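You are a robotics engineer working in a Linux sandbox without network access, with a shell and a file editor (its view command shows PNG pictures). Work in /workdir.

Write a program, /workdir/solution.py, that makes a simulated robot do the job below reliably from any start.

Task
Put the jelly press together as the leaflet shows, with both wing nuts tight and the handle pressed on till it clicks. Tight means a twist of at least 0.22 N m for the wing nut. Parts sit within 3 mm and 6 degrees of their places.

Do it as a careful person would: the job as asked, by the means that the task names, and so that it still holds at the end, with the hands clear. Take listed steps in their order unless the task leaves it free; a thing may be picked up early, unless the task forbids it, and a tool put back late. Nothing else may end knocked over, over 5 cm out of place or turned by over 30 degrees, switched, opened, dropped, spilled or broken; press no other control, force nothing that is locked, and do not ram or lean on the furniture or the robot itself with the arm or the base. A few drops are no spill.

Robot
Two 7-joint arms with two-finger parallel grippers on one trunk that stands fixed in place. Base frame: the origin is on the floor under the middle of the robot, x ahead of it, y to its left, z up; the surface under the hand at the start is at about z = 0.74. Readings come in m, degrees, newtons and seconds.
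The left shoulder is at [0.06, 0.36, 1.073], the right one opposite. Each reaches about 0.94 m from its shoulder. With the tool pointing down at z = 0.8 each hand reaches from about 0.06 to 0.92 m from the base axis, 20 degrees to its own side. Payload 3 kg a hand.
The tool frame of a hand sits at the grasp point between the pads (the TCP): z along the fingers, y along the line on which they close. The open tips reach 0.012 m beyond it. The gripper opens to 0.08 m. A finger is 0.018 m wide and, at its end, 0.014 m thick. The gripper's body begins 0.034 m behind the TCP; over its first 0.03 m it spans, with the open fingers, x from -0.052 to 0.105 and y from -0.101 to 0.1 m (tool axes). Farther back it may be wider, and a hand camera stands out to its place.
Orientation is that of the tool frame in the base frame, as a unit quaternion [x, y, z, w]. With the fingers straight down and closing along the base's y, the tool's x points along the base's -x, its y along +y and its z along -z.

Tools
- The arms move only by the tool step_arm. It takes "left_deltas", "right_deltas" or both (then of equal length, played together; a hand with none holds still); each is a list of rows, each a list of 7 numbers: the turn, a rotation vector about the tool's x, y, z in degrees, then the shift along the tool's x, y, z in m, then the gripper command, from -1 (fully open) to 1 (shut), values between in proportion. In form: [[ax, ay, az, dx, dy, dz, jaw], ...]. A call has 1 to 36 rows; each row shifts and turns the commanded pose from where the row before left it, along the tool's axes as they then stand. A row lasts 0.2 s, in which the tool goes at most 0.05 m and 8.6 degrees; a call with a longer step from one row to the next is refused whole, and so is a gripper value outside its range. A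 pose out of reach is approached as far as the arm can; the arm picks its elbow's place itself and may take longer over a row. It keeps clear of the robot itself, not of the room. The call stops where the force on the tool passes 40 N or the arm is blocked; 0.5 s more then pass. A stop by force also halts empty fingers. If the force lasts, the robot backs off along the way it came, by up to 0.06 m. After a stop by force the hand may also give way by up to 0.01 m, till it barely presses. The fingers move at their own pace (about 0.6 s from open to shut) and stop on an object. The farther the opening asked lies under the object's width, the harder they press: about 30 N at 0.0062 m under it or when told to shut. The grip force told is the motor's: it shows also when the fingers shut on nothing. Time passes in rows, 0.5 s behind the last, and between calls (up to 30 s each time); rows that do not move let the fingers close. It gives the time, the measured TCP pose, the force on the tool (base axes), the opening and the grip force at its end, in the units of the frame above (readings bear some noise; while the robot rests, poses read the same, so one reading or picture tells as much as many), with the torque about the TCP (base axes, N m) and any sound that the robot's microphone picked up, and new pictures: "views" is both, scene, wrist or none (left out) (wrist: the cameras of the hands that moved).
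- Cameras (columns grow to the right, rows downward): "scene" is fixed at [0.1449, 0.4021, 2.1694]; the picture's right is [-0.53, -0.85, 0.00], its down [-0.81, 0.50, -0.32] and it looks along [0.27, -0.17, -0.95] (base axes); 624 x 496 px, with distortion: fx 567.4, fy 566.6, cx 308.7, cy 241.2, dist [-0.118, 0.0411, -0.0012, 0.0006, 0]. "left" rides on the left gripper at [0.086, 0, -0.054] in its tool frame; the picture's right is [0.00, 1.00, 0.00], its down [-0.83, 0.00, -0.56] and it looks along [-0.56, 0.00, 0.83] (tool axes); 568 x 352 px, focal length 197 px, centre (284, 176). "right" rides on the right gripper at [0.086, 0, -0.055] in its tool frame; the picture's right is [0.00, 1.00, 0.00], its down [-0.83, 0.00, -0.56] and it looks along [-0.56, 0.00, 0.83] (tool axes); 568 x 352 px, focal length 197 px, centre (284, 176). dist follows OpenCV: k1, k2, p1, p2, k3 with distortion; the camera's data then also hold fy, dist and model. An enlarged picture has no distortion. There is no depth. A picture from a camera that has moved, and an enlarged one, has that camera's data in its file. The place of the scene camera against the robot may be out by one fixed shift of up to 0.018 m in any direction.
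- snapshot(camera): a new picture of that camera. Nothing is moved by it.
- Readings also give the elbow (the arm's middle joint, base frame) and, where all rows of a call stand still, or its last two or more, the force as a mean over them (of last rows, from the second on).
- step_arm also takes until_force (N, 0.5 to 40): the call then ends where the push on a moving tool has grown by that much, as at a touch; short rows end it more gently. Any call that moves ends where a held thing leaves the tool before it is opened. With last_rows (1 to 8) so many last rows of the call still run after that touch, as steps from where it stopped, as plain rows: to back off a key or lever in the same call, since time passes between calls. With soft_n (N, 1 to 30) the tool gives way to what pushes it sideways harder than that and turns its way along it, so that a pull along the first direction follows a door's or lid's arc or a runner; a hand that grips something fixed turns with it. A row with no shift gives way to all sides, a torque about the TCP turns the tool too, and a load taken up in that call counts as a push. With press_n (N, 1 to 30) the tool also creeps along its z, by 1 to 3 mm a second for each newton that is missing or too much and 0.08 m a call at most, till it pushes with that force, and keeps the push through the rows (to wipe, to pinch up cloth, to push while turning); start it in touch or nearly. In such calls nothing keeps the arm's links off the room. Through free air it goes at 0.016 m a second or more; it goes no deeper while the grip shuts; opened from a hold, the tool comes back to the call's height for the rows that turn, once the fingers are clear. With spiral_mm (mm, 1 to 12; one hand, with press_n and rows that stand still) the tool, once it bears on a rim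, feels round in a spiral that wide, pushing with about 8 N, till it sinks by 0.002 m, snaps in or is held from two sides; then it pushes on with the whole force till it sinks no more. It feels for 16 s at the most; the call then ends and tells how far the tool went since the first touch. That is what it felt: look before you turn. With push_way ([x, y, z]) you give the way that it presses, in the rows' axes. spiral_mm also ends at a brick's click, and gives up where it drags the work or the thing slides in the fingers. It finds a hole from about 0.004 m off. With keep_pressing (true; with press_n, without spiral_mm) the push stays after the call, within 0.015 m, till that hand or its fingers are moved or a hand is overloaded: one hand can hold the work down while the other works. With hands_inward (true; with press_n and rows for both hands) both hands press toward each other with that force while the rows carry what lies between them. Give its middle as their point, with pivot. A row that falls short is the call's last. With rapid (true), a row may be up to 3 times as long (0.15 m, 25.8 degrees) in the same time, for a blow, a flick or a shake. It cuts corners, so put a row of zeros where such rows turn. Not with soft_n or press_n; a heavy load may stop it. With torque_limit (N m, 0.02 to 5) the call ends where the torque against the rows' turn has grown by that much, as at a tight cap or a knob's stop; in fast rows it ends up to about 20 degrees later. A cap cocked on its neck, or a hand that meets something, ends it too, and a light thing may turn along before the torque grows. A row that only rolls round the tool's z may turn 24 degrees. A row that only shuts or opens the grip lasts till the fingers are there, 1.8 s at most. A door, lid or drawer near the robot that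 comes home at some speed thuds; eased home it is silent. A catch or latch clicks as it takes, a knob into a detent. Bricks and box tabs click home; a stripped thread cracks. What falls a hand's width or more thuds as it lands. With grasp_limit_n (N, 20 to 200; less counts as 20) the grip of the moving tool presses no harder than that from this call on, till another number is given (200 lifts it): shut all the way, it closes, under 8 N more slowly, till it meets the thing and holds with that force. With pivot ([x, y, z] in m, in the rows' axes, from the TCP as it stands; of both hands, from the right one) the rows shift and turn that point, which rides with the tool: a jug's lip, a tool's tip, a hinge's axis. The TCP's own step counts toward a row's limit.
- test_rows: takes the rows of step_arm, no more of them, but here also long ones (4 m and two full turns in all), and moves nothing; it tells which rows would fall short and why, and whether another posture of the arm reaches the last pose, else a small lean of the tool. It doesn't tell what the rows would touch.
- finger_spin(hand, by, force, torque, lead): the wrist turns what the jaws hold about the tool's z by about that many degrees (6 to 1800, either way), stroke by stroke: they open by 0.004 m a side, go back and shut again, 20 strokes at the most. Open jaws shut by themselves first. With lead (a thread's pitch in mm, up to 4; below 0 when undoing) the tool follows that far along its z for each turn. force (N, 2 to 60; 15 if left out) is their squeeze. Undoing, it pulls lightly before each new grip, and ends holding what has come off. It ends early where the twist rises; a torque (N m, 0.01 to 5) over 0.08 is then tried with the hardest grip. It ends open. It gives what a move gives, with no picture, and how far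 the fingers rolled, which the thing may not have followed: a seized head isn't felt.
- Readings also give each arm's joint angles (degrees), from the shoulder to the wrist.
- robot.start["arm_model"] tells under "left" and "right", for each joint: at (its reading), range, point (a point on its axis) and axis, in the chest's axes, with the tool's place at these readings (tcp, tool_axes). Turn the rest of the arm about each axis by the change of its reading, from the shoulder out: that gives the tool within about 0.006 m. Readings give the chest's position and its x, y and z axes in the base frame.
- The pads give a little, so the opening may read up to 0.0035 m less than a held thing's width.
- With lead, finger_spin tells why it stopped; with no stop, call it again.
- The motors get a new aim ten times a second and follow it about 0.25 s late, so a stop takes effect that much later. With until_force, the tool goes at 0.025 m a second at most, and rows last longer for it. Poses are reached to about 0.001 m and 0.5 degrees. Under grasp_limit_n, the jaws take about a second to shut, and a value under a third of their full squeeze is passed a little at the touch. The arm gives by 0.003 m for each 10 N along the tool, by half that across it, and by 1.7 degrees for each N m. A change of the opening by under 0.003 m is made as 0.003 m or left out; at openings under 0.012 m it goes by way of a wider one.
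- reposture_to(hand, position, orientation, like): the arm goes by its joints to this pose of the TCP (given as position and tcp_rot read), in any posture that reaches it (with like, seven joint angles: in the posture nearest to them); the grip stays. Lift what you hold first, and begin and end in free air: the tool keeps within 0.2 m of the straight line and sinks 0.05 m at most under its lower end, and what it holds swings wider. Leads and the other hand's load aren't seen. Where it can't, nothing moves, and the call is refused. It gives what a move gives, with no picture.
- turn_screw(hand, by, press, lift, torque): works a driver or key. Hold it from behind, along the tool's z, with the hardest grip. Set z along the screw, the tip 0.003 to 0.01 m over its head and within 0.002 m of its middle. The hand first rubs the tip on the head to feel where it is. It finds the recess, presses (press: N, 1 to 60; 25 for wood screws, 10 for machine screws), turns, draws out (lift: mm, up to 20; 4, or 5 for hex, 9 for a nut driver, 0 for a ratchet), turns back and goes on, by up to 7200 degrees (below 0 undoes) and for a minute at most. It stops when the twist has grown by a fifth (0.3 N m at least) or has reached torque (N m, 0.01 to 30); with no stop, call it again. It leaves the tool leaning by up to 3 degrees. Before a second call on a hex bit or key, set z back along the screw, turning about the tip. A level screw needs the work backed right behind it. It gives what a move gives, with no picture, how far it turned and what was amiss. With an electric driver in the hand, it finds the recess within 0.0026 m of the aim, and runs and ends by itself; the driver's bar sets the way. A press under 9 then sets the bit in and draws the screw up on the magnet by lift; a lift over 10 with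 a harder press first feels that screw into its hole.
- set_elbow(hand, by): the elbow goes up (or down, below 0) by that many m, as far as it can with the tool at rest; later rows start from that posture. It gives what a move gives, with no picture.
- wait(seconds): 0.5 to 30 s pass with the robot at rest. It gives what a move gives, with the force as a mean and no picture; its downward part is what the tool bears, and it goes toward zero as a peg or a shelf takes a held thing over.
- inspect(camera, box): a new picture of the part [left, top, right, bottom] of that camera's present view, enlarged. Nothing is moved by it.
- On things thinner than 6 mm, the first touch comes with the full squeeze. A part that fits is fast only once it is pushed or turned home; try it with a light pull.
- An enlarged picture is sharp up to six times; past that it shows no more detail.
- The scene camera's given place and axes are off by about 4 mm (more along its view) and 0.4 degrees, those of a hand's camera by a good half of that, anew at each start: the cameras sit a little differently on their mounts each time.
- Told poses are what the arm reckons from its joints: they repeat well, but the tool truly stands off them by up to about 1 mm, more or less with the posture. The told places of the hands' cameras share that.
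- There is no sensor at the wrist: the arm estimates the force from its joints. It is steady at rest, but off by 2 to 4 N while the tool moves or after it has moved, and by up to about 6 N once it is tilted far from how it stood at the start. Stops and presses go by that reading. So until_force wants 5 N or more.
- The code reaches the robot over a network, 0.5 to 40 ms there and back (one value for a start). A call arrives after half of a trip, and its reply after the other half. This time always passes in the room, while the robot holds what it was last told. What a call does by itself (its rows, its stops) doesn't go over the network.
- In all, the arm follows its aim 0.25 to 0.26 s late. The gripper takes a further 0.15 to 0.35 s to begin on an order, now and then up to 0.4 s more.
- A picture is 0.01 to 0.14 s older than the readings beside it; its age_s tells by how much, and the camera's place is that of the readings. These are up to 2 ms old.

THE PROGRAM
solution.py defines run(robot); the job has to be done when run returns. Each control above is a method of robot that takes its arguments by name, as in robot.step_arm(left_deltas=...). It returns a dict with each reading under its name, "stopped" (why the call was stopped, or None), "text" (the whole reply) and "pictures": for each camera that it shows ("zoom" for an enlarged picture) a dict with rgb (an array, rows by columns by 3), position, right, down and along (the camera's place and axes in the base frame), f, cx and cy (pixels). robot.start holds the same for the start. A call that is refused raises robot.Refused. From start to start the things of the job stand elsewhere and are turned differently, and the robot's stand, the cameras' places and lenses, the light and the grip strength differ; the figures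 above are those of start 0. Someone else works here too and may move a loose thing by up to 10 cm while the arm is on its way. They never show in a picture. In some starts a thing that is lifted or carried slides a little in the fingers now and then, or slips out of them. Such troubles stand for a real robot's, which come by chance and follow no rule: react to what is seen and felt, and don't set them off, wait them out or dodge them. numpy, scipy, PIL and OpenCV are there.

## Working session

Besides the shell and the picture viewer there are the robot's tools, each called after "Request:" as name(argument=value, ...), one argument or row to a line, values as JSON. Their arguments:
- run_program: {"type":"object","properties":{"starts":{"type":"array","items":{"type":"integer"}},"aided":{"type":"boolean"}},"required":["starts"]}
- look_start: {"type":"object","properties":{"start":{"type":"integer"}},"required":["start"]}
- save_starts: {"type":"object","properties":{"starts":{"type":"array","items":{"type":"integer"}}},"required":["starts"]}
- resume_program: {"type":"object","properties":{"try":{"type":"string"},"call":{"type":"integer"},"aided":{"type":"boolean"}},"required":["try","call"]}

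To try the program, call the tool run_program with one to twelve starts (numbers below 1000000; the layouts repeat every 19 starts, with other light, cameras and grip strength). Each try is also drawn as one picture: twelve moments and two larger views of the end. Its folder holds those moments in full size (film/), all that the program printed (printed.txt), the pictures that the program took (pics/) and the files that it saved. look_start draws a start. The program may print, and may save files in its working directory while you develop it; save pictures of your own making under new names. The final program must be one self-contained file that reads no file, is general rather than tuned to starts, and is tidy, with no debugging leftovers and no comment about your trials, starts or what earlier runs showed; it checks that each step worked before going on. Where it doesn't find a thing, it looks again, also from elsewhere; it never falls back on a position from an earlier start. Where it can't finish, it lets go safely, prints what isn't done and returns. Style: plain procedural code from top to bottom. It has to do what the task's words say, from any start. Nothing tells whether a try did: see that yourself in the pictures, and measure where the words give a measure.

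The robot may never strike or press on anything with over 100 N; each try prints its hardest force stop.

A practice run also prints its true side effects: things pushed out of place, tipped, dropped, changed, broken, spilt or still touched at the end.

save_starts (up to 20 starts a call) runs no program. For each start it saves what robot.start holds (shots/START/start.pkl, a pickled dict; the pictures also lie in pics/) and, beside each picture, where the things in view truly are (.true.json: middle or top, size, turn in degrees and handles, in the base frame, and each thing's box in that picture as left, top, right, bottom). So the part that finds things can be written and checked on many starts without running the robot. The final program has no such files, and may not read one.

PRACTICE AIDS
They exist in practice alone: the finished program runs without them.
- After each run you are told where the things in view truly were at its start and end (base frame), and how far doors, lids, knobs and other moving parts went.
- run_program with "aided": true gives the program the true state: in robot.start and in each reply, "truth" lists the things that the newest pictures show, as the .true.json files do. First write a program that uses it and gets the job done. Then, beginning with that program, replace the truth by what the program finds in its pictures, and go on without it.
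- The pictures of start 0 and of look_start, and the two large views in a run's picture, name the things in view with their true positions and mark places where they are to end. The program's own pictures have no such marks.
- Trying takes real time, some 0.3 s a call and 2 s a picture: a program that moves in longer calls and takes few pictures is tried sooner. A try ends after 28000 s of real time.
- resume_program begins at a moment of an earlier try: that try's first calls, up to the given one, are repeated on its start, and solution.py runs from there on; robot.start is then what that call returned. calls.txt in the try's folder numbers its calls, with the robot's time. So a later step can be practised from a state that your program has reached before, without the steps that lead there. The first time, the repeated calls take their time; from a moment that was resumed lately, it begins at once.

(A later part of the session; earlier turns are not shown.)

```bash
cd /workdir; ls; ls dev parts runs tmp; cat parts/a_head.py; cat dev/fitlib.py
```

```text
dev
parts
pics
runs
shots
solution.py
start0
tmp
dev:
explib.py
fitlib.py
m_base.py
m_left.py
m_right.py
sheet.py
t1.py
t2.py

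parts:
a_head.py

runs:
002_start1
003_start0
004_start0
005_start0
006_start0
007_start4
008_start13
009_start0
010_start4
011_start4

tmp:
base.pkl
base2.pkl
o_beam.png
o_cup.png
o_handle.png
o_hoop.png
o_nut.png
o_pan.png
o_rack.png
o_ram.png
s.png
s2.png
sheet0.png
sheet1.png
sheet2.png
sheet3.png
survey.py
"""Puts the jelly press together: cup, pan, staves, hoop, ram, beam, wing nuts, handle."""
import math
from types import SimpleNamespace

import cv2
import numpy as np
from scipy.spatial import ConvexHull
from scipy.spatial.transform import Rotation

MM = 0.001


# ---------------------------------------------------------------- poses (4 x 4 matrices)

def shift(x=0.0, y=0.0, z=0.0):
    pose = np.eye(4)
    pose[:3, 3] = x, y, z
    return pose


def turn(x=0.0, y=0.0, z=0.0):
    """A turn by a rotation vector in degrees."""
    pose = np.eye(4)
    pose[:3, :3] = cv2.Rodrigues(np.radians([x, y, z]))[0]
    return pose


def inverse(pose):
    result = np.eye(4)
    result[:3, :3] = pose[:3, :3].T
    result[:3, 3] = -pose[:3, :3].T @ pose[:3, 3]
    return result


def apply(pose, points):
    return np.asarray(points) @ pose[:3, :3].T + pose[:3, 3]


def to_pose(twist):
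    """The pose of six numbers: shift in m, rotation vector in degrees."""
    return shift(*twist[:3]) @ turn(*twist[3:])


def to_twist(pose):
    return np.r_[pose[:3, 3], np.degrees(Rotation.from_matrix(pose[:3, :3]).as_rotvec())]


def apart(first, second):
    """Distance (m) and angle (degrees) between two poses."""
    twist = to_twist(inverse(first) @ second)
    return np.linalg.norm(twist[:3]), np.linalg.norm(twist[3:])


def heading(vector):
    return math.degrees(math.atan2(vector[1], vector[0]))


def tilt(pose):
    """How far the z axis of a pose leans from straight up, in degrees."""
    return math.degrees(math.acos(np.clip(pose[2, 2], -1, 1)))


# ---------------------------------------------------------------- shapes (sizes in mm)

def loft(rings, colour, pose=np.eye(4), hollow=False):
    """A solid through rings of equally many corners. A hollow one joins its last ring to its first."""
    rings = np.array(rings, float)
    count, corners = rings.shape[:2]
    index = np.arange(count * corners).reshape(count, corners)
    lower = index if hollow else index[:-1]
    upper = np.roll(index, -1, 0)[:len(lower)]
    lower_next, upper_next = np.roll(lower, -1, 1), np.roll(upper, -1, 1)
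    faces = [np.stack(face, -1).reshape(-1, 3) for face in ((lower, lower_next, upper_next), (lower, upper_next, upper))]
    if not hollow:
        fan = np.array([[0, k, k + 1] for k in range(1, corners - 1)])
        faces += [index[0][fan[:, ::-1]], index[-1][fan]]
    return apply(pose, rings.reshape(-1, 3) * MM), np.vstack(faces), colour


def circle(radius, x=0.0, y=0.0, sides=48):
    angles = (np.arange(sides) + 0.5) * 2 * np.pi / sides
    return np.c_[x + radius * np.cos(angles), y + radius * np.sin(angles)]


def ring_at(outline, z):
    return np.c_[outline, np.full(len(outline), z)]


def lathe(profile, colour, pose=np.eye(4), sides=48, hollow=False):
    """A round solid of (radius, height) pairs."""
    return loft([ring_at(circle(radius, sides=sides), z) for radius, z in profile], colour, pose, hollow)


def block(profile, colour, pose=np.eye(4), hollow=False):
    """A square-edged solid of (half length, half width, height) triples."""
    return loft([[(x, -y, z), (x, y, z), (-x, y, z), (-x, -y, z)] for x, y, z in profile], colour, pose, hollow)


def slab(discs, profile, colour, pose=np.eye(4)):
    """A plate round some (radius, x, y) discs, of (inset, height) pairs."""
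    def outline(inset):
        return np.vstack([circle(radius - inset, x, y, 40) for radius, x, y in discs])
    corners = ConvexHull(outline(0)).vertices
    return loft([ring_at(outline(inset)[corners], z) for inset, z in profile], colour, pose)


def mesh(*solids):
    """Joins solids, and lists the edges that can show in a picture with the faces on both their sides."""
    starts = np.cumsum([0] + [len(solid[0]) for solid in solids])
    points = np.vstack([solid[0] for solid in solids])
    faces = np.vstack([solid[1] + start for solid, start in zip(solids, starts)])
    colours = np.concatenate([[solid[2]] * len(solid[1]) for solid in solids])
    normals = np.cross(points[faces[:, 1]] - points[faces[:, 0]], points[faces[:, 2]] - points[faces[:, 0]])
    areas = np.linalg.norm(normals, axis=1) / 2
    normals /= 2 * areas[:, None] + 1e-18
    sides = np.sort(np.stack([faces, np.roll(faces, -1, 1)], -1).reshape(-1, 2), 1)
    order = np.lexsort(sides.T)
    edges, beside = sides[order[::2]], (order // 3).reshape(-1, 2)
    bend = np.sum(normals[beside[:, 0]] * normals[beside[:, 1]], 1)
    real = bend < 0.9999
    return SimpleNamespace(points=points, faces=faces, colours=colours, normals=normals, areas=areas,
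                           edges=edges[real], beside=beside[real], sharp=bend[real] < 0.85)
import sys, pickle, glob, os
sys.path.insert(0,'/workdir/parts')
from a_head import *
from PIL import Image

def finger_mesh(width):
    w=width*500
    solids=[]
    for a in (0,180):
        rings=[[(x,y0,z),(x,y1,z),(-x,y1,z),(-x,y0,z)] for x,y0,y1,z in ((12,w+11,w+28,-36),(11,w+9,w+26,-24),(10,w-1,w+15,-8.5),(10,w-1,w+15,13))]
        solids.append(loft(rings,'dark',turn(z=a)))
    solids.append(block([(20,101,-100),(20,101,-33)],'dark'))
    return mesh(*solids)

def load(path,hand):
    p=pickle.load(open(path,'rb'))
    cam=np.eye(4); A=np.c_[p['right'],p['down'],p['along']]; U,_,Vt=np.linalg.svd(A); cam[:3,:3]=U@Vt; cam[:3,3]=p['position']
    st=p['state']; tool=np.eye(4); tool[:3,:3]=Rotation.from_quat(st[hand+'_tcp_rot']).as_matrix(); tool[:3,3]=st[hand+'_position']
    f=finger_mesh(st[hand+'_width'])
    img=cv2.GaussianBlur(p['rgb'].astype(np.float32),(0,0),0.8)
    return SimpleNamespace(rgb=p['rgb'],img=img,cam=cam,f=p['f'],c=np.array([p['cx'],p['cy']])-0.5,tool=tool,hide=apply(tool,f.points)[f.faces],name=os.path.basename(path)[:-4],hand=hand,state=st)

def project(v,P,cam=None):
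    q=apply(inverse(v.cam if cam is None else cam),P)
    return q[...,:2]/np.maximum(q[...,2:],1e-4)*v.f+v.c

def hidden(eye,P,tris):
    t=tris-eye
    det=np.linalg.det(t); t=t[det<-1e-13]
    if not len(t): return np.zeros(len(P),bool)
    inv=np.linalg.inv(t).astype(np.float32)
    d=(P-eye); d=(d*(1-0.0004/np.linalg.norm(d,axis=1,keepdims=True))).astype(np.float32)
    a,b,c=d@inv[:,:,0].T,d@inv[:,:,1].T,d@inv[:,:,2].T
    return ((a>0)&(b>0)&(c>0)&(a+b+c>1)).any(1)

def samples(m,T,v,cam,spacing=5,extra=None):
    eye=apply(inverse(T),cam[:3,3])
    front=np.sum((eye-m.points[m.faces[:,0]])*m.normals,1)>0
    f0,f1=front[m.beside].T
    idx=np.nonzero((f0!=f1)|(f0&f1&m.sharp))[0]
    W=apply(T,m.points); uv=project(v,W,cam); z=apply(inverse(cam),W)[:,2]
    e=m.edges[idx]; ok=(z[e]>0.01).all(1); idx=idx[ok]; e=e[ok]
    L=np.linalg.norm(uv[e[:,1]]-uv[e[:,0]],axis=1); cs=np.r_[0,np.cumsum(L)]
    s=np.arange(spacing/2,cs[-1],spacing); k=np.searchsorted(cs,s)-1; t=(s-cs[k])/L[k]
    e=e[k]; P=W[e[:,0]]*(1-t[:,None])+W[e[:,1]]*t[:,None]
    d=uv[e[:,1]]-uv[e[:,0]]; n=np.c_[d[:,1],-d[:,0]]/L[k,None]
    p=project(v,P,cam); h,w=v.rgb.shape[:2]
    ok=(p[:,0]>3)&(p[:,0]<w-4)&(p[:,1]>3)&(p[:,1]<h-4)
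    e,t,P,n,p=e[ok],t[ok],P[ok],n[ok],p[ok]
    tris=[W[m.faces],v.hide]+([extra] if extra is not None else [])
    ok=~hidden(cam[:3,3],P,np.vstack(tris))
    return e[ok],t[ok],n[ok],p[ok]

def peaks(v,p,n,reach):
    s=np.arange(-reach-1,reach+1.01,0.5)
    tg=np.c_[-n[:,1],n[:,0]]
    prof=0
    for t in (-1.5,0,1.5):
        xy=(p[:,None]+s[None,:,None]*n[:,None]+t*tg[:,None]).astype(np.float32)
        prof=prof+cv2.remap(v.img,xy,None,cv2.INTER_LINEAR,borderMode=cv2.BORDER_REPLICATE)/3
    g=np.linalg.norm(prof[:,2:]-prof[:,:-2],axis=2)
    a,b,c=g[:,:-2],g[:,1:-1],g[:,2:]
    pk=(b>a)&(b>=c)
    pos=s[2:-2]+0.25*(a-c)/np.minimum(a-2*b+c,-1e-6)
    return np.where(pk,pos,0),np.where(pk,b,0)

def associate(pos,st,r,sig):
    w=np.clip(st-2.0,0,15)/15*np.exp(-0.5*((pos-r[:,None])/sig)**2)
    tot=w.sum(1)
    return (w*pos).sum(1)/(tot+1e-9), tot/(tot+0.15)

def fit_dims(build,dims,free,T,views,he=None,sigs=(6,4,3,2,1.5,1,1),fit_he=True,extra=None,pose_sig=(1,1,1,90,90,90),view_sig=(0.0003,0.04),spacing=5,verbose=True):
    """dims: dict; T: object pose; he: twist on the camera (right multiplied)"""
    dims=dict(dims); he=np.zeros(6) if he is None else he.copy(); nv=len(views); nd=len(free)
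    dv=np.zeros((nv,6)); dT=np.zeros(6); T0=T; he0=he.copy()
    for sig in sigs:
        m=build(dims); T=T0@to_pose(dT)
        dP=[(build({**dims,k:dims[k]+0.02}).points-m.points)/0.02 for k in free]
        data=[]
        for i,v in enumerate(views):
            cam=v.cam@to_pose(he)@to_pose(dv[i])
            e,t,n,p=samples(m,T,v,cam,spacing,extra)
            if len(e)<5: continue
            lin=lambda X:X[e[:,0]]*(1-t[:,None])+X[e[:,1]]*t[:,None]
            P=lin(m.points)
            pos,st=peaks(v,p,n,max(3,3*sig))
            off=lambda P_,T_,c_:np.sum((project(v,apply(T_,P_),c_)-p)*n,1)
            J=np.zeros((len(P),nd+12+6*nv))
            for k in range(nd): J[:,k]=off(P+0.01*lin(dP[k]),T,cam)/0.01
            for k in range(6):
                d=np.zeros(6); d[k]=1e-5 if k<3 else 1e-3
                J[:,nd+k]=off(P,T@to_pose(d),cam)/d[k]
                J[:,nd+6+k]=J[:,nd+12+6*i+k]=off(P,T,cam@to_pose(d))/d[k]
            data.append((J,pos,st))
        J=np.vstack([d[0] for d in data]); pos=np.vstack([d[1] for d in data]); st=np.vstack([d[2] for d in data])
        hs=[0.002]*3+[0.25]*3 if fit_he else [1e-7]*3+[1e-5]*3
        sg=np.r_[[2.0]*nd,pose_sig,hs,([view_sig[0]]*3+[view_sig[1]]*3)*nv]
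        cur=np.r_[np.zeros(nd),dT,he-(0 if fit_he else he0),dv.ravel()]
        x=np.zeros(J.shape[1])
        for it in range(8):
            tg,w=associate(pos,st,J@x,sig); w=w/(sig**2*6)
            H=(J.T*w)@J+np.diag(1/sg**2)
            x=np.linalg.solve(H,(J.T*w)@tg-cur/sg**2)
        for k,key in enumerate(free): dims[key]+=x[k]
        dT+=x[nd:nd+6]; he+=x[nd+6:nd+12]; dv+=x[nd+12:].reshape(nv,6)
    sd=np.sqrt(np.diag(np.linalg.inv(H)))
    T=T0@to_pose(dT)
    if verbose:
        print('  '.join(f'{k}={dims[k]:.2f}({sd[i]:.2f})' for i,k in enumerate(free)))
        print('inl',round(float(np.mean(w)*sig**2*6),2),'pose',np.round(to_twist(T)*[1e3,1e3,1e3,1,1,1],2),'he',np.round(he*[1e3,1e3,1e3,1,1,1],2))
        print('view dev mm',np.round(np.linalg.norm(dv[:,:3],axis=1)*1e3,2))
    return dims,T,he,dv

def overlay(m,T,views,he,dv=None,out='/workdir/tmp/s.png',cols=3,extra=None,scale=1):
    ims=[]
    for i,v in enumerate(views):
        cam=v.cam@to_pose(he)@(to_pose(dv[i]) if dv is not None else np.eye(4))
        im=cv2.resize(v.rgb,None,fx=scale,fy=scale,interpolation=cv2.INTER_CUBIC) if scale!=1 else v.rgb.copy()
        e,t,n,p=samples(m,T,v,cam,4,extra)
        for q in p:
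            x,y=int(round((q[0]+.5)*scale-.5)),int(round((q[1]+.5)*scale-.5)); im[y,x]=(255,0,255)
            if scale>1: im[y:y+2,x:x+2]=(255,0,255)
        cv2.putText(im,v.name,(3,12),0,0.4,(255,0,255)); ims.append(im)
    h,w=ims[0].shape[:2]; rows=(len(ims)+cols-1)//cols; S=np.zeros((rows*h,cols*w,3),np.uint8)
    for k,im in enumerate(ims): S[k//cols*h:k//cols*h+h,k%cols*w:k%cols*w+w]=im[:h,:w]
    Image.fromarray(S).save(out)
```

```bash
cd /workdir; cat dev/m_base.py dev/m_left.py dev/m_right.py dev/explib.py dev/sheet.py; cat tmp/survey.py
```

```text
from fitlib import *
def build(d):
    d=SimpleNamespace(**d)
    s=[slab([(24,96,0),(24,-96,0),(38,0,-118),(78,0,0)],[(0,0),(0,d.pt-1),(1,d.pt)],'green')]
    pts=s[0][0]
    # move the outline by its discs
    ref=np.array([(96,0),(-96,0),(0,-118),(0,0)])*MM; rad=np.array([24,24,38,78])*MM
    k=np.argmin(np.abs(np.linalg.norm(pts[:,None,:2]-ref,axis=2)-rad+0.0005),1)
    new=np.array([(d.px,0),(-d.px,0),(0,-d.sy),(0,0)])*MM; nr=np.array([d.r1,d.r1,d.r2,d.r3])*MM
    u=pts[:,:2]-ref[k]; l=np.linalg.norm(u,axis=1,keepdims=True)
    pts[:,:2]=new[k]+u/l*(l+(nr-rad)[k][:,None])
    s.append(lathe([(d.so,d.pt),(d.so,d.sh),(d.si+d.sc,d.sh),(d.si,d.sh-d.sc),(d.si,d.pt)],'green',shift(y=-d.sy*MM),hollow=True))
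    s.append(lathe([(d.pr,d.p0),(d.pr,d.p1-d.pc),(d.pr-d.pc,d.p1)],'green',sides=72))
    s.append(lathe([(d.ped,d.pt),(d.ped,d.p0)],'green',sides=32))
    for x in (-1,1):
        at=shift(x*d.px*MM)
        s.append(lathe([(d.cr,d.pt),(d.cr,d.ch),(d.cr2,d.ch2)],'green',at,24))
        s.append(lathe([(d.postr,d.ch2),(d.postr,d.shz)],'steel',at,24))
        s.append(lathe([(d.str,d.shz),(d.str,d.top-d.tc),(d.str-d.tc,d.top)],'steel',at,24))
        for px,py in ((d.ax,-d.ay),(d.bx,d.by)):
            s.append(lathe([(d.pinr,d.p1),(d.pinr,d.pinz),(d.pint,d.pinz2)],'steel',shift(x*px*MM,py*MM),16))
    return mesh(*s)
D=dict(pt=10,px=96,sy=118,r1=24,r2=38,r3=78,so=32,sh=16,si=28,sc=1.5,pr=83,p0=54,p1=60,pc=1,ped=32,cr=13,ch=16,cr2=10,ch2=19,postr=8,shz=196,str=4,top=224,tc=1,ax=18,ay=76.5,bx=55,by=55,pinr=3,pinz=70,pint=1,pinz2=72)
if __name__=='__main__':
    V=[load(f,'left') for f in sorted(glob.glob('/workdir/runs/007_start4/base_*.pkl'))]
    T=shift(0.6015,0.081,0.74)@turn(z=-88)
    wide=[v for v in V if len(v.name)==6]
    d,T,he,dv=fit_dims(build,D,['pt','px','sy','r1','r2','pr','p1','shz'],T,wide,sigs=(5,4,3,3,2,2),pose_sig=(1,1,1e-5,1e-3,1e-3,90))
    overlay(build(d),T,wide,he,dv)
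    pickle.dump((d,T,he),open('/workdir/tmp/base.pkl','wb'))
from fitlib import *
_,_,he=pickle.load(open('/workdir/tmp/base2.pkl','rb'))
def pan(d):
    d=SimpleNamespace(**d)
    s=[lathe([(d.ro,0),(d.ro,d.h),(d.ri,d.h),(d.ri,d.g)],'steel',sides=72,hollow=True),
       lathe([(d.rf,d.g),(d.rf,d.f-d.fc),(d.rf-d.fc,d.f),(52,d.f-2.3)],'steel',sides=72)]
    for k in range(8):
        s.append(block([(d.a+d.c,d.b+d.c,d.f),(d.a,d.b,d.f-d.cz)],'steel',turn(z=45*k)@shift(y=d.R*MM),hollow=True))
    for x in (-1,1):
        s.append(block([(d.wt,(d.sl-73)/2,0),(d.wt,(d.sl-73)/2,d.sh)],'steel',shift(x*d.sx*MM,-(d.sl+73)/2*MM)))
    s.append(block([(d.sx,(d.sl-73)/2,0),(d.sx,(d.sl-73)/2,d.sg)],'steel',shift(0,-(d.sl+73)/2*MM)))
    return mesh(*s)
def cup(d):
    d=SimpleNamespace(**d)
    return mesh(lathe([(d.r,0),(d.r,d.z)],'cream'),lathe([(d.ro,d.z),(d.ro,d.h),(d.ri,d.h),(d.ri,d.z+0.01)],'blue',hollow=True))
def ram(d):
    d=SimpleNamespace(**d)
    return mesh(lathe([(d.r,0),(d.r,d.t-d.c),(d.r-d.c,d.t)],'brown'),lathe([(d.s,d.t),(d.s,d.z)],'brown',sides=32),lathe([(d.s2,d.z),(d.s2,d.h-d.c2),(d.s2-d.c2,d.h)],'steel',sides=32))
def nut(d):
    D=d; d=SimpleNamespace(**d)
    s=[lathe([(d.r,0),(d.r,d.h-d.c),(d.r-d.c,d.h),(d.ri,d.h),(d.ri,0)],'brass',sides=32,hollow=True)]
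    out=np.array([(D[f'x{k}'],D[f'y{k}']) for k in range(7)])
    for a in (0,180):
        s.append(loft([ring_at(out,-d.t),ring_at(out,d.t)],'brass',turn(z=a)@turn(x=90)))
    return mesh(*s)
flat=(1,1,1e-4,1e-3,1e-3,90)
def go(name,build,D,T,first,fixed,ps=flat,run='007_start4',hand='left',he=he,s1=(10,8,6,4,3,2),s2=(3,2,1.5,1.2,1,1,0.8),cols=3,sc=1,fit_he=False):
    V=[load(f,hand) for f in sorted(glob.glob(f'/workdir/runs/{run}/{name}_*.pkl'))]
    print(name)
    d,T,h2,dv=fit_dims(build,D,first,T,V,he,sigs=s1,fit_he=fit_he,pose_sig=ps,verbose=False,spacing=3)
    d,T,h2,dv=fit_dims(build,d,[k for k in d if k not in fixed],T,V,h2,sigs=s2,fit_he=fit_he,pose_sig=ps,spacing=3)
    overlay(build(d),T,V,h2,dv,out=f'/workdir/tmp/o_{name if name.isalpha() else "rack"}.png',cols=cols,scale=sc)
    return d,T,h2
if __name__=='__main__':
    go('pan',pan,dict(ro=75,h=24,ri=72,g=4,rf=61,f=15,fc=1.5,a=7.5,b=3.5,c=1.7,cz=1.7,R=46,wt=1.2,sx=12,sl=102,sh=24,sg=3),shift(0.7,0.348,0.74)@turn(z=156)@shift(y=0.0135),['f','rf'],['ro'],cols=2,sc=1.5)
    go('cup',cup,dict(r=26.7,z=43,ro=27,h=46,ri=23.5),shift(0.522,0.301,0.74),[],[],ps=(1,1,1e-4,1e-3,1e-3,1e-3))
    go('ram',ram,dict(r=39,t=12,c=1,s=11,z=93,s2=11,h=96,c2=1),shift(0.507,0.58,0.74),['s'],[],ps=(1,1,1e-4,1e-3,1e-3,1e-3))
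    D=dict(r=9,h=13,c=0.7,ri=4.1,t=2.7)
    for k,(x,y) in enumerate([(6.5,3),(14,5),(20.5,12.5),(21,19),(18,22),(12,21.5),(6.5,13)]): D[f'x{k}']=x;D[f'y{k}']=y
    for yaw in (-146,):
      for roll in (15,):
        go('nut',nut,D,shift(0.507,0.494,0.749)@turn(z=yaw)@turn(x=90)@turn(z=roll)@shift(z=-0.011),[],[],ps=(1,1,1,90,90,90),s1=(20,16,12,10,8,6,4,3))
from m_left import *
def hoop(d):
    d=SimpleNamespace(**d); k=1/math.cos(math.pi/8)
    return mesh(lathe([(d.ro*k,0),(d.ro*k,d.h),((d.ri+d.c)*k,d.h),(d.ri*k,d.h-d.cz),(d.ri*k,d.cz),((d.ri+d.c)*k,0)],'black',sides=8,hollow=True))
def handle(d):
    d=SimpleNamespace(**d)
    return mesh(lathe([(d.r0,0),(d.r0,d.z0),(d.r,d.z0+0.3),(d.r,d.h-d.cz),(d.r-d.c,d.h)],'red',sides=32),
      lathe([(d.b-d.bc,-d.l),(d.b,d.bc-d.l),(d.b,d.l-d.bc),(d.b-d.bc,d.l)],'red',shift(z=d.bz*MM)@turn(y=90),24))
def beam(d):
    d=SimpleNamespace(**d)
    def outline(i):
        a=np.radians(np.linspace(-87,87,13)); e=np.c_[d.ex+(d.er-i)*np.cos(a),(d.er-i)*np.sin(a)]
        h=np.vstack([e,[(0,d.w-i)]]); return np.vstack([h,-h])
    s=[loft([ring_at(outline(0),0),ring_at(outline(0),d.t-d.c),ring_at(outline(d.c),d.t)],'green')]
    for x in(-1,1): s.append(lathe([(d.hr,-0.05),(d.hr,d.t+0.05)],'black',shift(x*0.095),24))
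    s.append(lathe([(d.br,d.t),(d.br,d.bz-d.bc),(d.br-d.bc,d.bz)],'brass',sides=32))
    s.append(lathe([(d.sr,d.foot),(d.sr,d.cz0),(d.cr,d.cz0+0.1),(d.cr,d.cz)],'steel',sides=32))
    s.append(block([(d.q,d.q,d.cz),(d.q,d.q,d.top-d.qc),(d.q-d.qc,d.q-d.qc,d.top)],'steel'))
    return mesh(*s)
def stave_s(d,at=np.eye(4)):
    return [block([(d.tx-d.tc,d.ty-d.tc,-d.tl),(d.tx,d.ty,d.tc-d.tl),(d.tx,d.ty,0)],'wood',at),
      block([(d.x,d.y,0),(d.x,d.y,d.sh)],'wood',at),
      block([(d.nx,d.y,d.sh),(d.nx,d.y,d.h-d.cz),(d.nx-d.cx,d.y-d.cy,d.h)],'wood',at)]
def stave(d): return mesh(*stave_s(SimpleNamespace(**d)))
def rack(d):
    d=SimpleNamespace(**d); s=[slab([(d.rr,x*(d.rx-d.rr),y*(d.ry-d.rr)) for x in(-1,1) for y in (-1,1)],[(0,0),(0,d.rz-d.rc),(d.rc,d.rz)],'wood')]
    for x in(-.5,.5):
        for y in(-1.5,-.5,.5,1.5): s+=stave_s(d,shift(x*d.px*MM,y*d.py*MM,d.rz*MM))[1:]
    return mesh(*s)
SD=dict(tx=3.7,ty=7.7,tc=1,tl=9,x=7,y=14.5,sh=67,nx=4,h=86,cz=3,cx=2.5,cy=2.5)
if __name__=='__main__':
    kw=dict(run='008_start13',hand='right')
    D=dict(ex=97,er=11,w=17,t=16,c=1,hr=4.6,br=14,bz=26,bc=1,sr=6,foot=-18,cz0=50,cz=52,cr=7.5,q=4.5,top=65,qc=1.3)
    d,T,h=go('beam',beam,D,shift(0.433,-0.405,0.758)@turn(z=-178),['t','bz','cz','cz0','top'],['ex','foot'],ps=(1,1,1,1e-3,1e-3,90),he=np.zeros(6),fit_he=True,s1=(14,10,8,6,4,3,2),**kw)
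    go('hoop',hoop,dict(ro=54.5,ri=51.5,h=16,c=1,cz=2),shift(0.523,-0.115,0.74)@turn(z=-90),[],[],ps=(1,1,1,1e-3,1e-3,90),he=h,**kw)
    go('handle',handle,dict(r0=13.5,z0=12,r=14,h=28,cz=2.5,c=2.5,b=6,bc=1.5,l=58,bz=20),shift(0.67,-0.192,0.74)@turn(z=-145),['bz'],[],ps=(1,1,1,1e-3,1e-3,90),he=h,**kw)
    RD=dict(SD,rr=5,rx=48,ry=120,rz=16,rc=1,px=60,py=62)
    go('[rs][at][ac][kv]*',rack,RD,shift(0.359,-0.098,0.74)@turn(z=-5),['rx','ry','rz','sh','h'],['tx','ty','tc','tl','px','py'],ps=(1,1,1,1e-3,1e-3,90),he=h,**kw)
import math, pickle, json
import numpy as np, cv2
from scipy.spatial.transform import Rotation as Rot
from PIL import Image
S={}
def upd(r):
    for k,v in r.items():
        if k!='pictures': S[k]=v
    return r
def pose(h):
    return np.array(S[h+'_position']), Rot.from_quat(S[h+'_tcp_rot']).as_matrix()
def down(yaw=0, pitch=0, roll=0):
    R0=np.diag([-1.,1.,-1.])
    return Rot.from_euler('z',yaw,degrees=True).as_matrix()@R0@Rot.from_euler('yx',[pitch,roll],degrees=True).as_matrix()
def rows_to(p0,R0,p1,R1,jaw,step=0.045,ang=8.0):
    rv=Rot.from_matrix(R0.T@R1).as_rotvec()
    n=max(1,int(math.ceil(np.linalg.norm(p1-p0)/step)),int(math.ceil(np.degrees(np.linalg.norm(rv))/ang)))
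    rows=[];R=R0
    for i in range(n):
        d=R.T@((p1-p0)/n)
        rows.append([*np.degrees(rv/n),*d,jaw])
        R=R@Rot.from_rotvec(rv/n).as_matrix()
    return [[float(x) for x in r] for r in rows]
def move(robot,h,p,R,jaw=-1,step=0.045,**kw):
    p0,R0=pose(h)
    rows=rows_to(p0,R0,np.array(p,float),R,jaw,step)
    for i in range(0,len(rows),36):
        r=upd(robot.step_arm(**{h+'_deltas':rows[i:i+36]},views='none',**kw))
        if r['stopped']: print('stopped',r['stopped']);break
    p2,R2=pose(h)
    print(h,'at',p2,'err',np.round((p2-p)*1000,1),round(np.degrees(np.linalg.norm(Rot.from_matrix(R2.T@R).as_rotvec())),2),S[h+'_joint angles'])
    return r
def save(name,pic):
    Image.fromarray(pic['rgb']).save(name+'.png')
    pickle.dump(pic,open(name+'.pkl','wb'))
CAM_P=np.array([0.086,0,-0.0545]); 
CAM_AX=np.array([[0,1,0],[-0.8274,0,-0.5617],[-0.5617,0,0.8274]]).T
def cam_pose(h):
    p,R=pose(h); return p+R@CAM_P, R@CAM_AX
def look_pose(target,dist,yaw,elev):
    """tool pose whose camera looks at target from dist; yaw = heading of view, elev = angle below the horizon"""
    R=down(yaw,-(55.83-elev))
    along=R@CAM_AX[:,2]
    return np.array(target)-along*dist-R@CAM_P, R
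def zoom(robot,h,target,size,name):
    c,A=cam_pose(h)
    q=A.T@(np.array(target)-c); u=284+197.2*q[0]/q[2]; v=176+197.2*q[1]/q[2]
    hh=max(29.4,197.2*size/2/q[2]); hw=hh*568/352
    u=min(max(u,hw),568-hw); v=min(max(v,hh),352-hh)
    r=robot.inspect(camera=h,box=[float(u-hw),float(v-hh),float(u+hw),float(v+hh)])
    save(name,r['pictures']['zoom'])
    return r['pictures']['zoom']
def view(robot,h,target,dist,yaw,elev,size,name,zs=1.04):
    p,R=look_pose(target,dist,yaw,elev)
    p0,R0=pose(h)
    zs=max(p[2],zs)
    if p0[2]<zs-0.01 and np.linalg.norm(p0[:2]-p[:2])>0.03: move(robot,h,[p0[0],p0[1],zs],R0)
    move(robot,h,[p[0],p[1],zs],R)
    if p[2]<zs-1e-3: move(robot,h,p,R)
    return zoom(robot,h,target,size,name)
_save=save
def save(name,pic):
    pic=dict(pic); pic['state']={k:v for k,v in S.items() if k not in('text','arm_model')}
    _save(name,pic)
def grip(robot,h,jaw,**kw):
    r=upd(robot.step_arm(**{h+'_deltas':[[0,0,0,0,0,0,jaw]]},views='none',**kw)); print('grip',S[h+'_width'],S[h+'_grip_force'],r['stopped'])
import sys, numpy as np
from PIL import Image, ImageDraw
import os
def sheet(files,out,cols=3,rot=0,scale=1.0):
    ims=[Image.open(f).convert('RGB').rotate(rot) for f in files]
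    if scale!=1: ims=[i.resize((int(i.width*scale),int(i.height*scale)),Image.LANCZOS) for i in ims]
    w=max(i.width for i in ims);h=max(i.height for i in ims)
    rows=(len(ims)+cols-1)//cols
    S=Image.new('RGB',(w*cols,h*rows))
    d=ImageDraw.Draw(S)
    for k,i in enumerate(ims):
        S.paste(i,((k%cols)*w,(k//cols)*h)); d.text(((k%cols)*w+3,(k//cols)*h+3),os.path.basename(files[k])[:-4],fill=(255,0,255))
    S.save(out)
if __name__=='__main__':
    import argparse
    a=argparse.ArgumentParser();a.add_argument('files',nargs='+');a.add_argument('-o',default='tmp/s.png');a.add_argument('-c',type=int,default=3);a.add_argument('-r',type=int,default=0);a.add_argument('-s',type=float,default=1)
    a=a.parse_args();sheet(a.files,a.o,a.c,a.r,a.s)
import pickle, json, numpy as np
from PIL import Image
ims=[]
for s in range(19):
    d=pickle.load(open(f'shots/{s}/start.pkl','rb'))
    ims.append(d['pictures']['scene']['rgb'])
    T={}
    for c in ['scene','left','right']:
        for t in json.load(open(f'shots/{s}/pics/000_{c}.true.json'))['things']:
            T[(t['name'],tuple(t['centre']))]=t
    print('---',s, d['left_position'], d['right_position'], d['pictures']['scene']['position'], d['chest position'])
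    st=[t for t in T.values() if t['name']=='oak stave']
    print('  staves',len(st), np.mean([t['centre'] for t in st],0).round(3), st[0]['size'], set(t['yaw'] for t in st))
    for t in T.values():
        if t['name']!='oak stave': print('  ',t['name'],t['centre'],t['size'],t['yaw'],t['tilt'],t['foot_top_z'])
for k in range(0,19,6):
    sh=np.zeros((496*2,624*3,3),np.uint8)
    for i,im in enumerate(ims[k:k+6]):
        sh[(i//3)*496:(i//3+1)*496,(i%3)*624:(i%3+1)*624]=im
    Image.fromarray(sh).save(f'tmp/sheet{k//6}.png')
```

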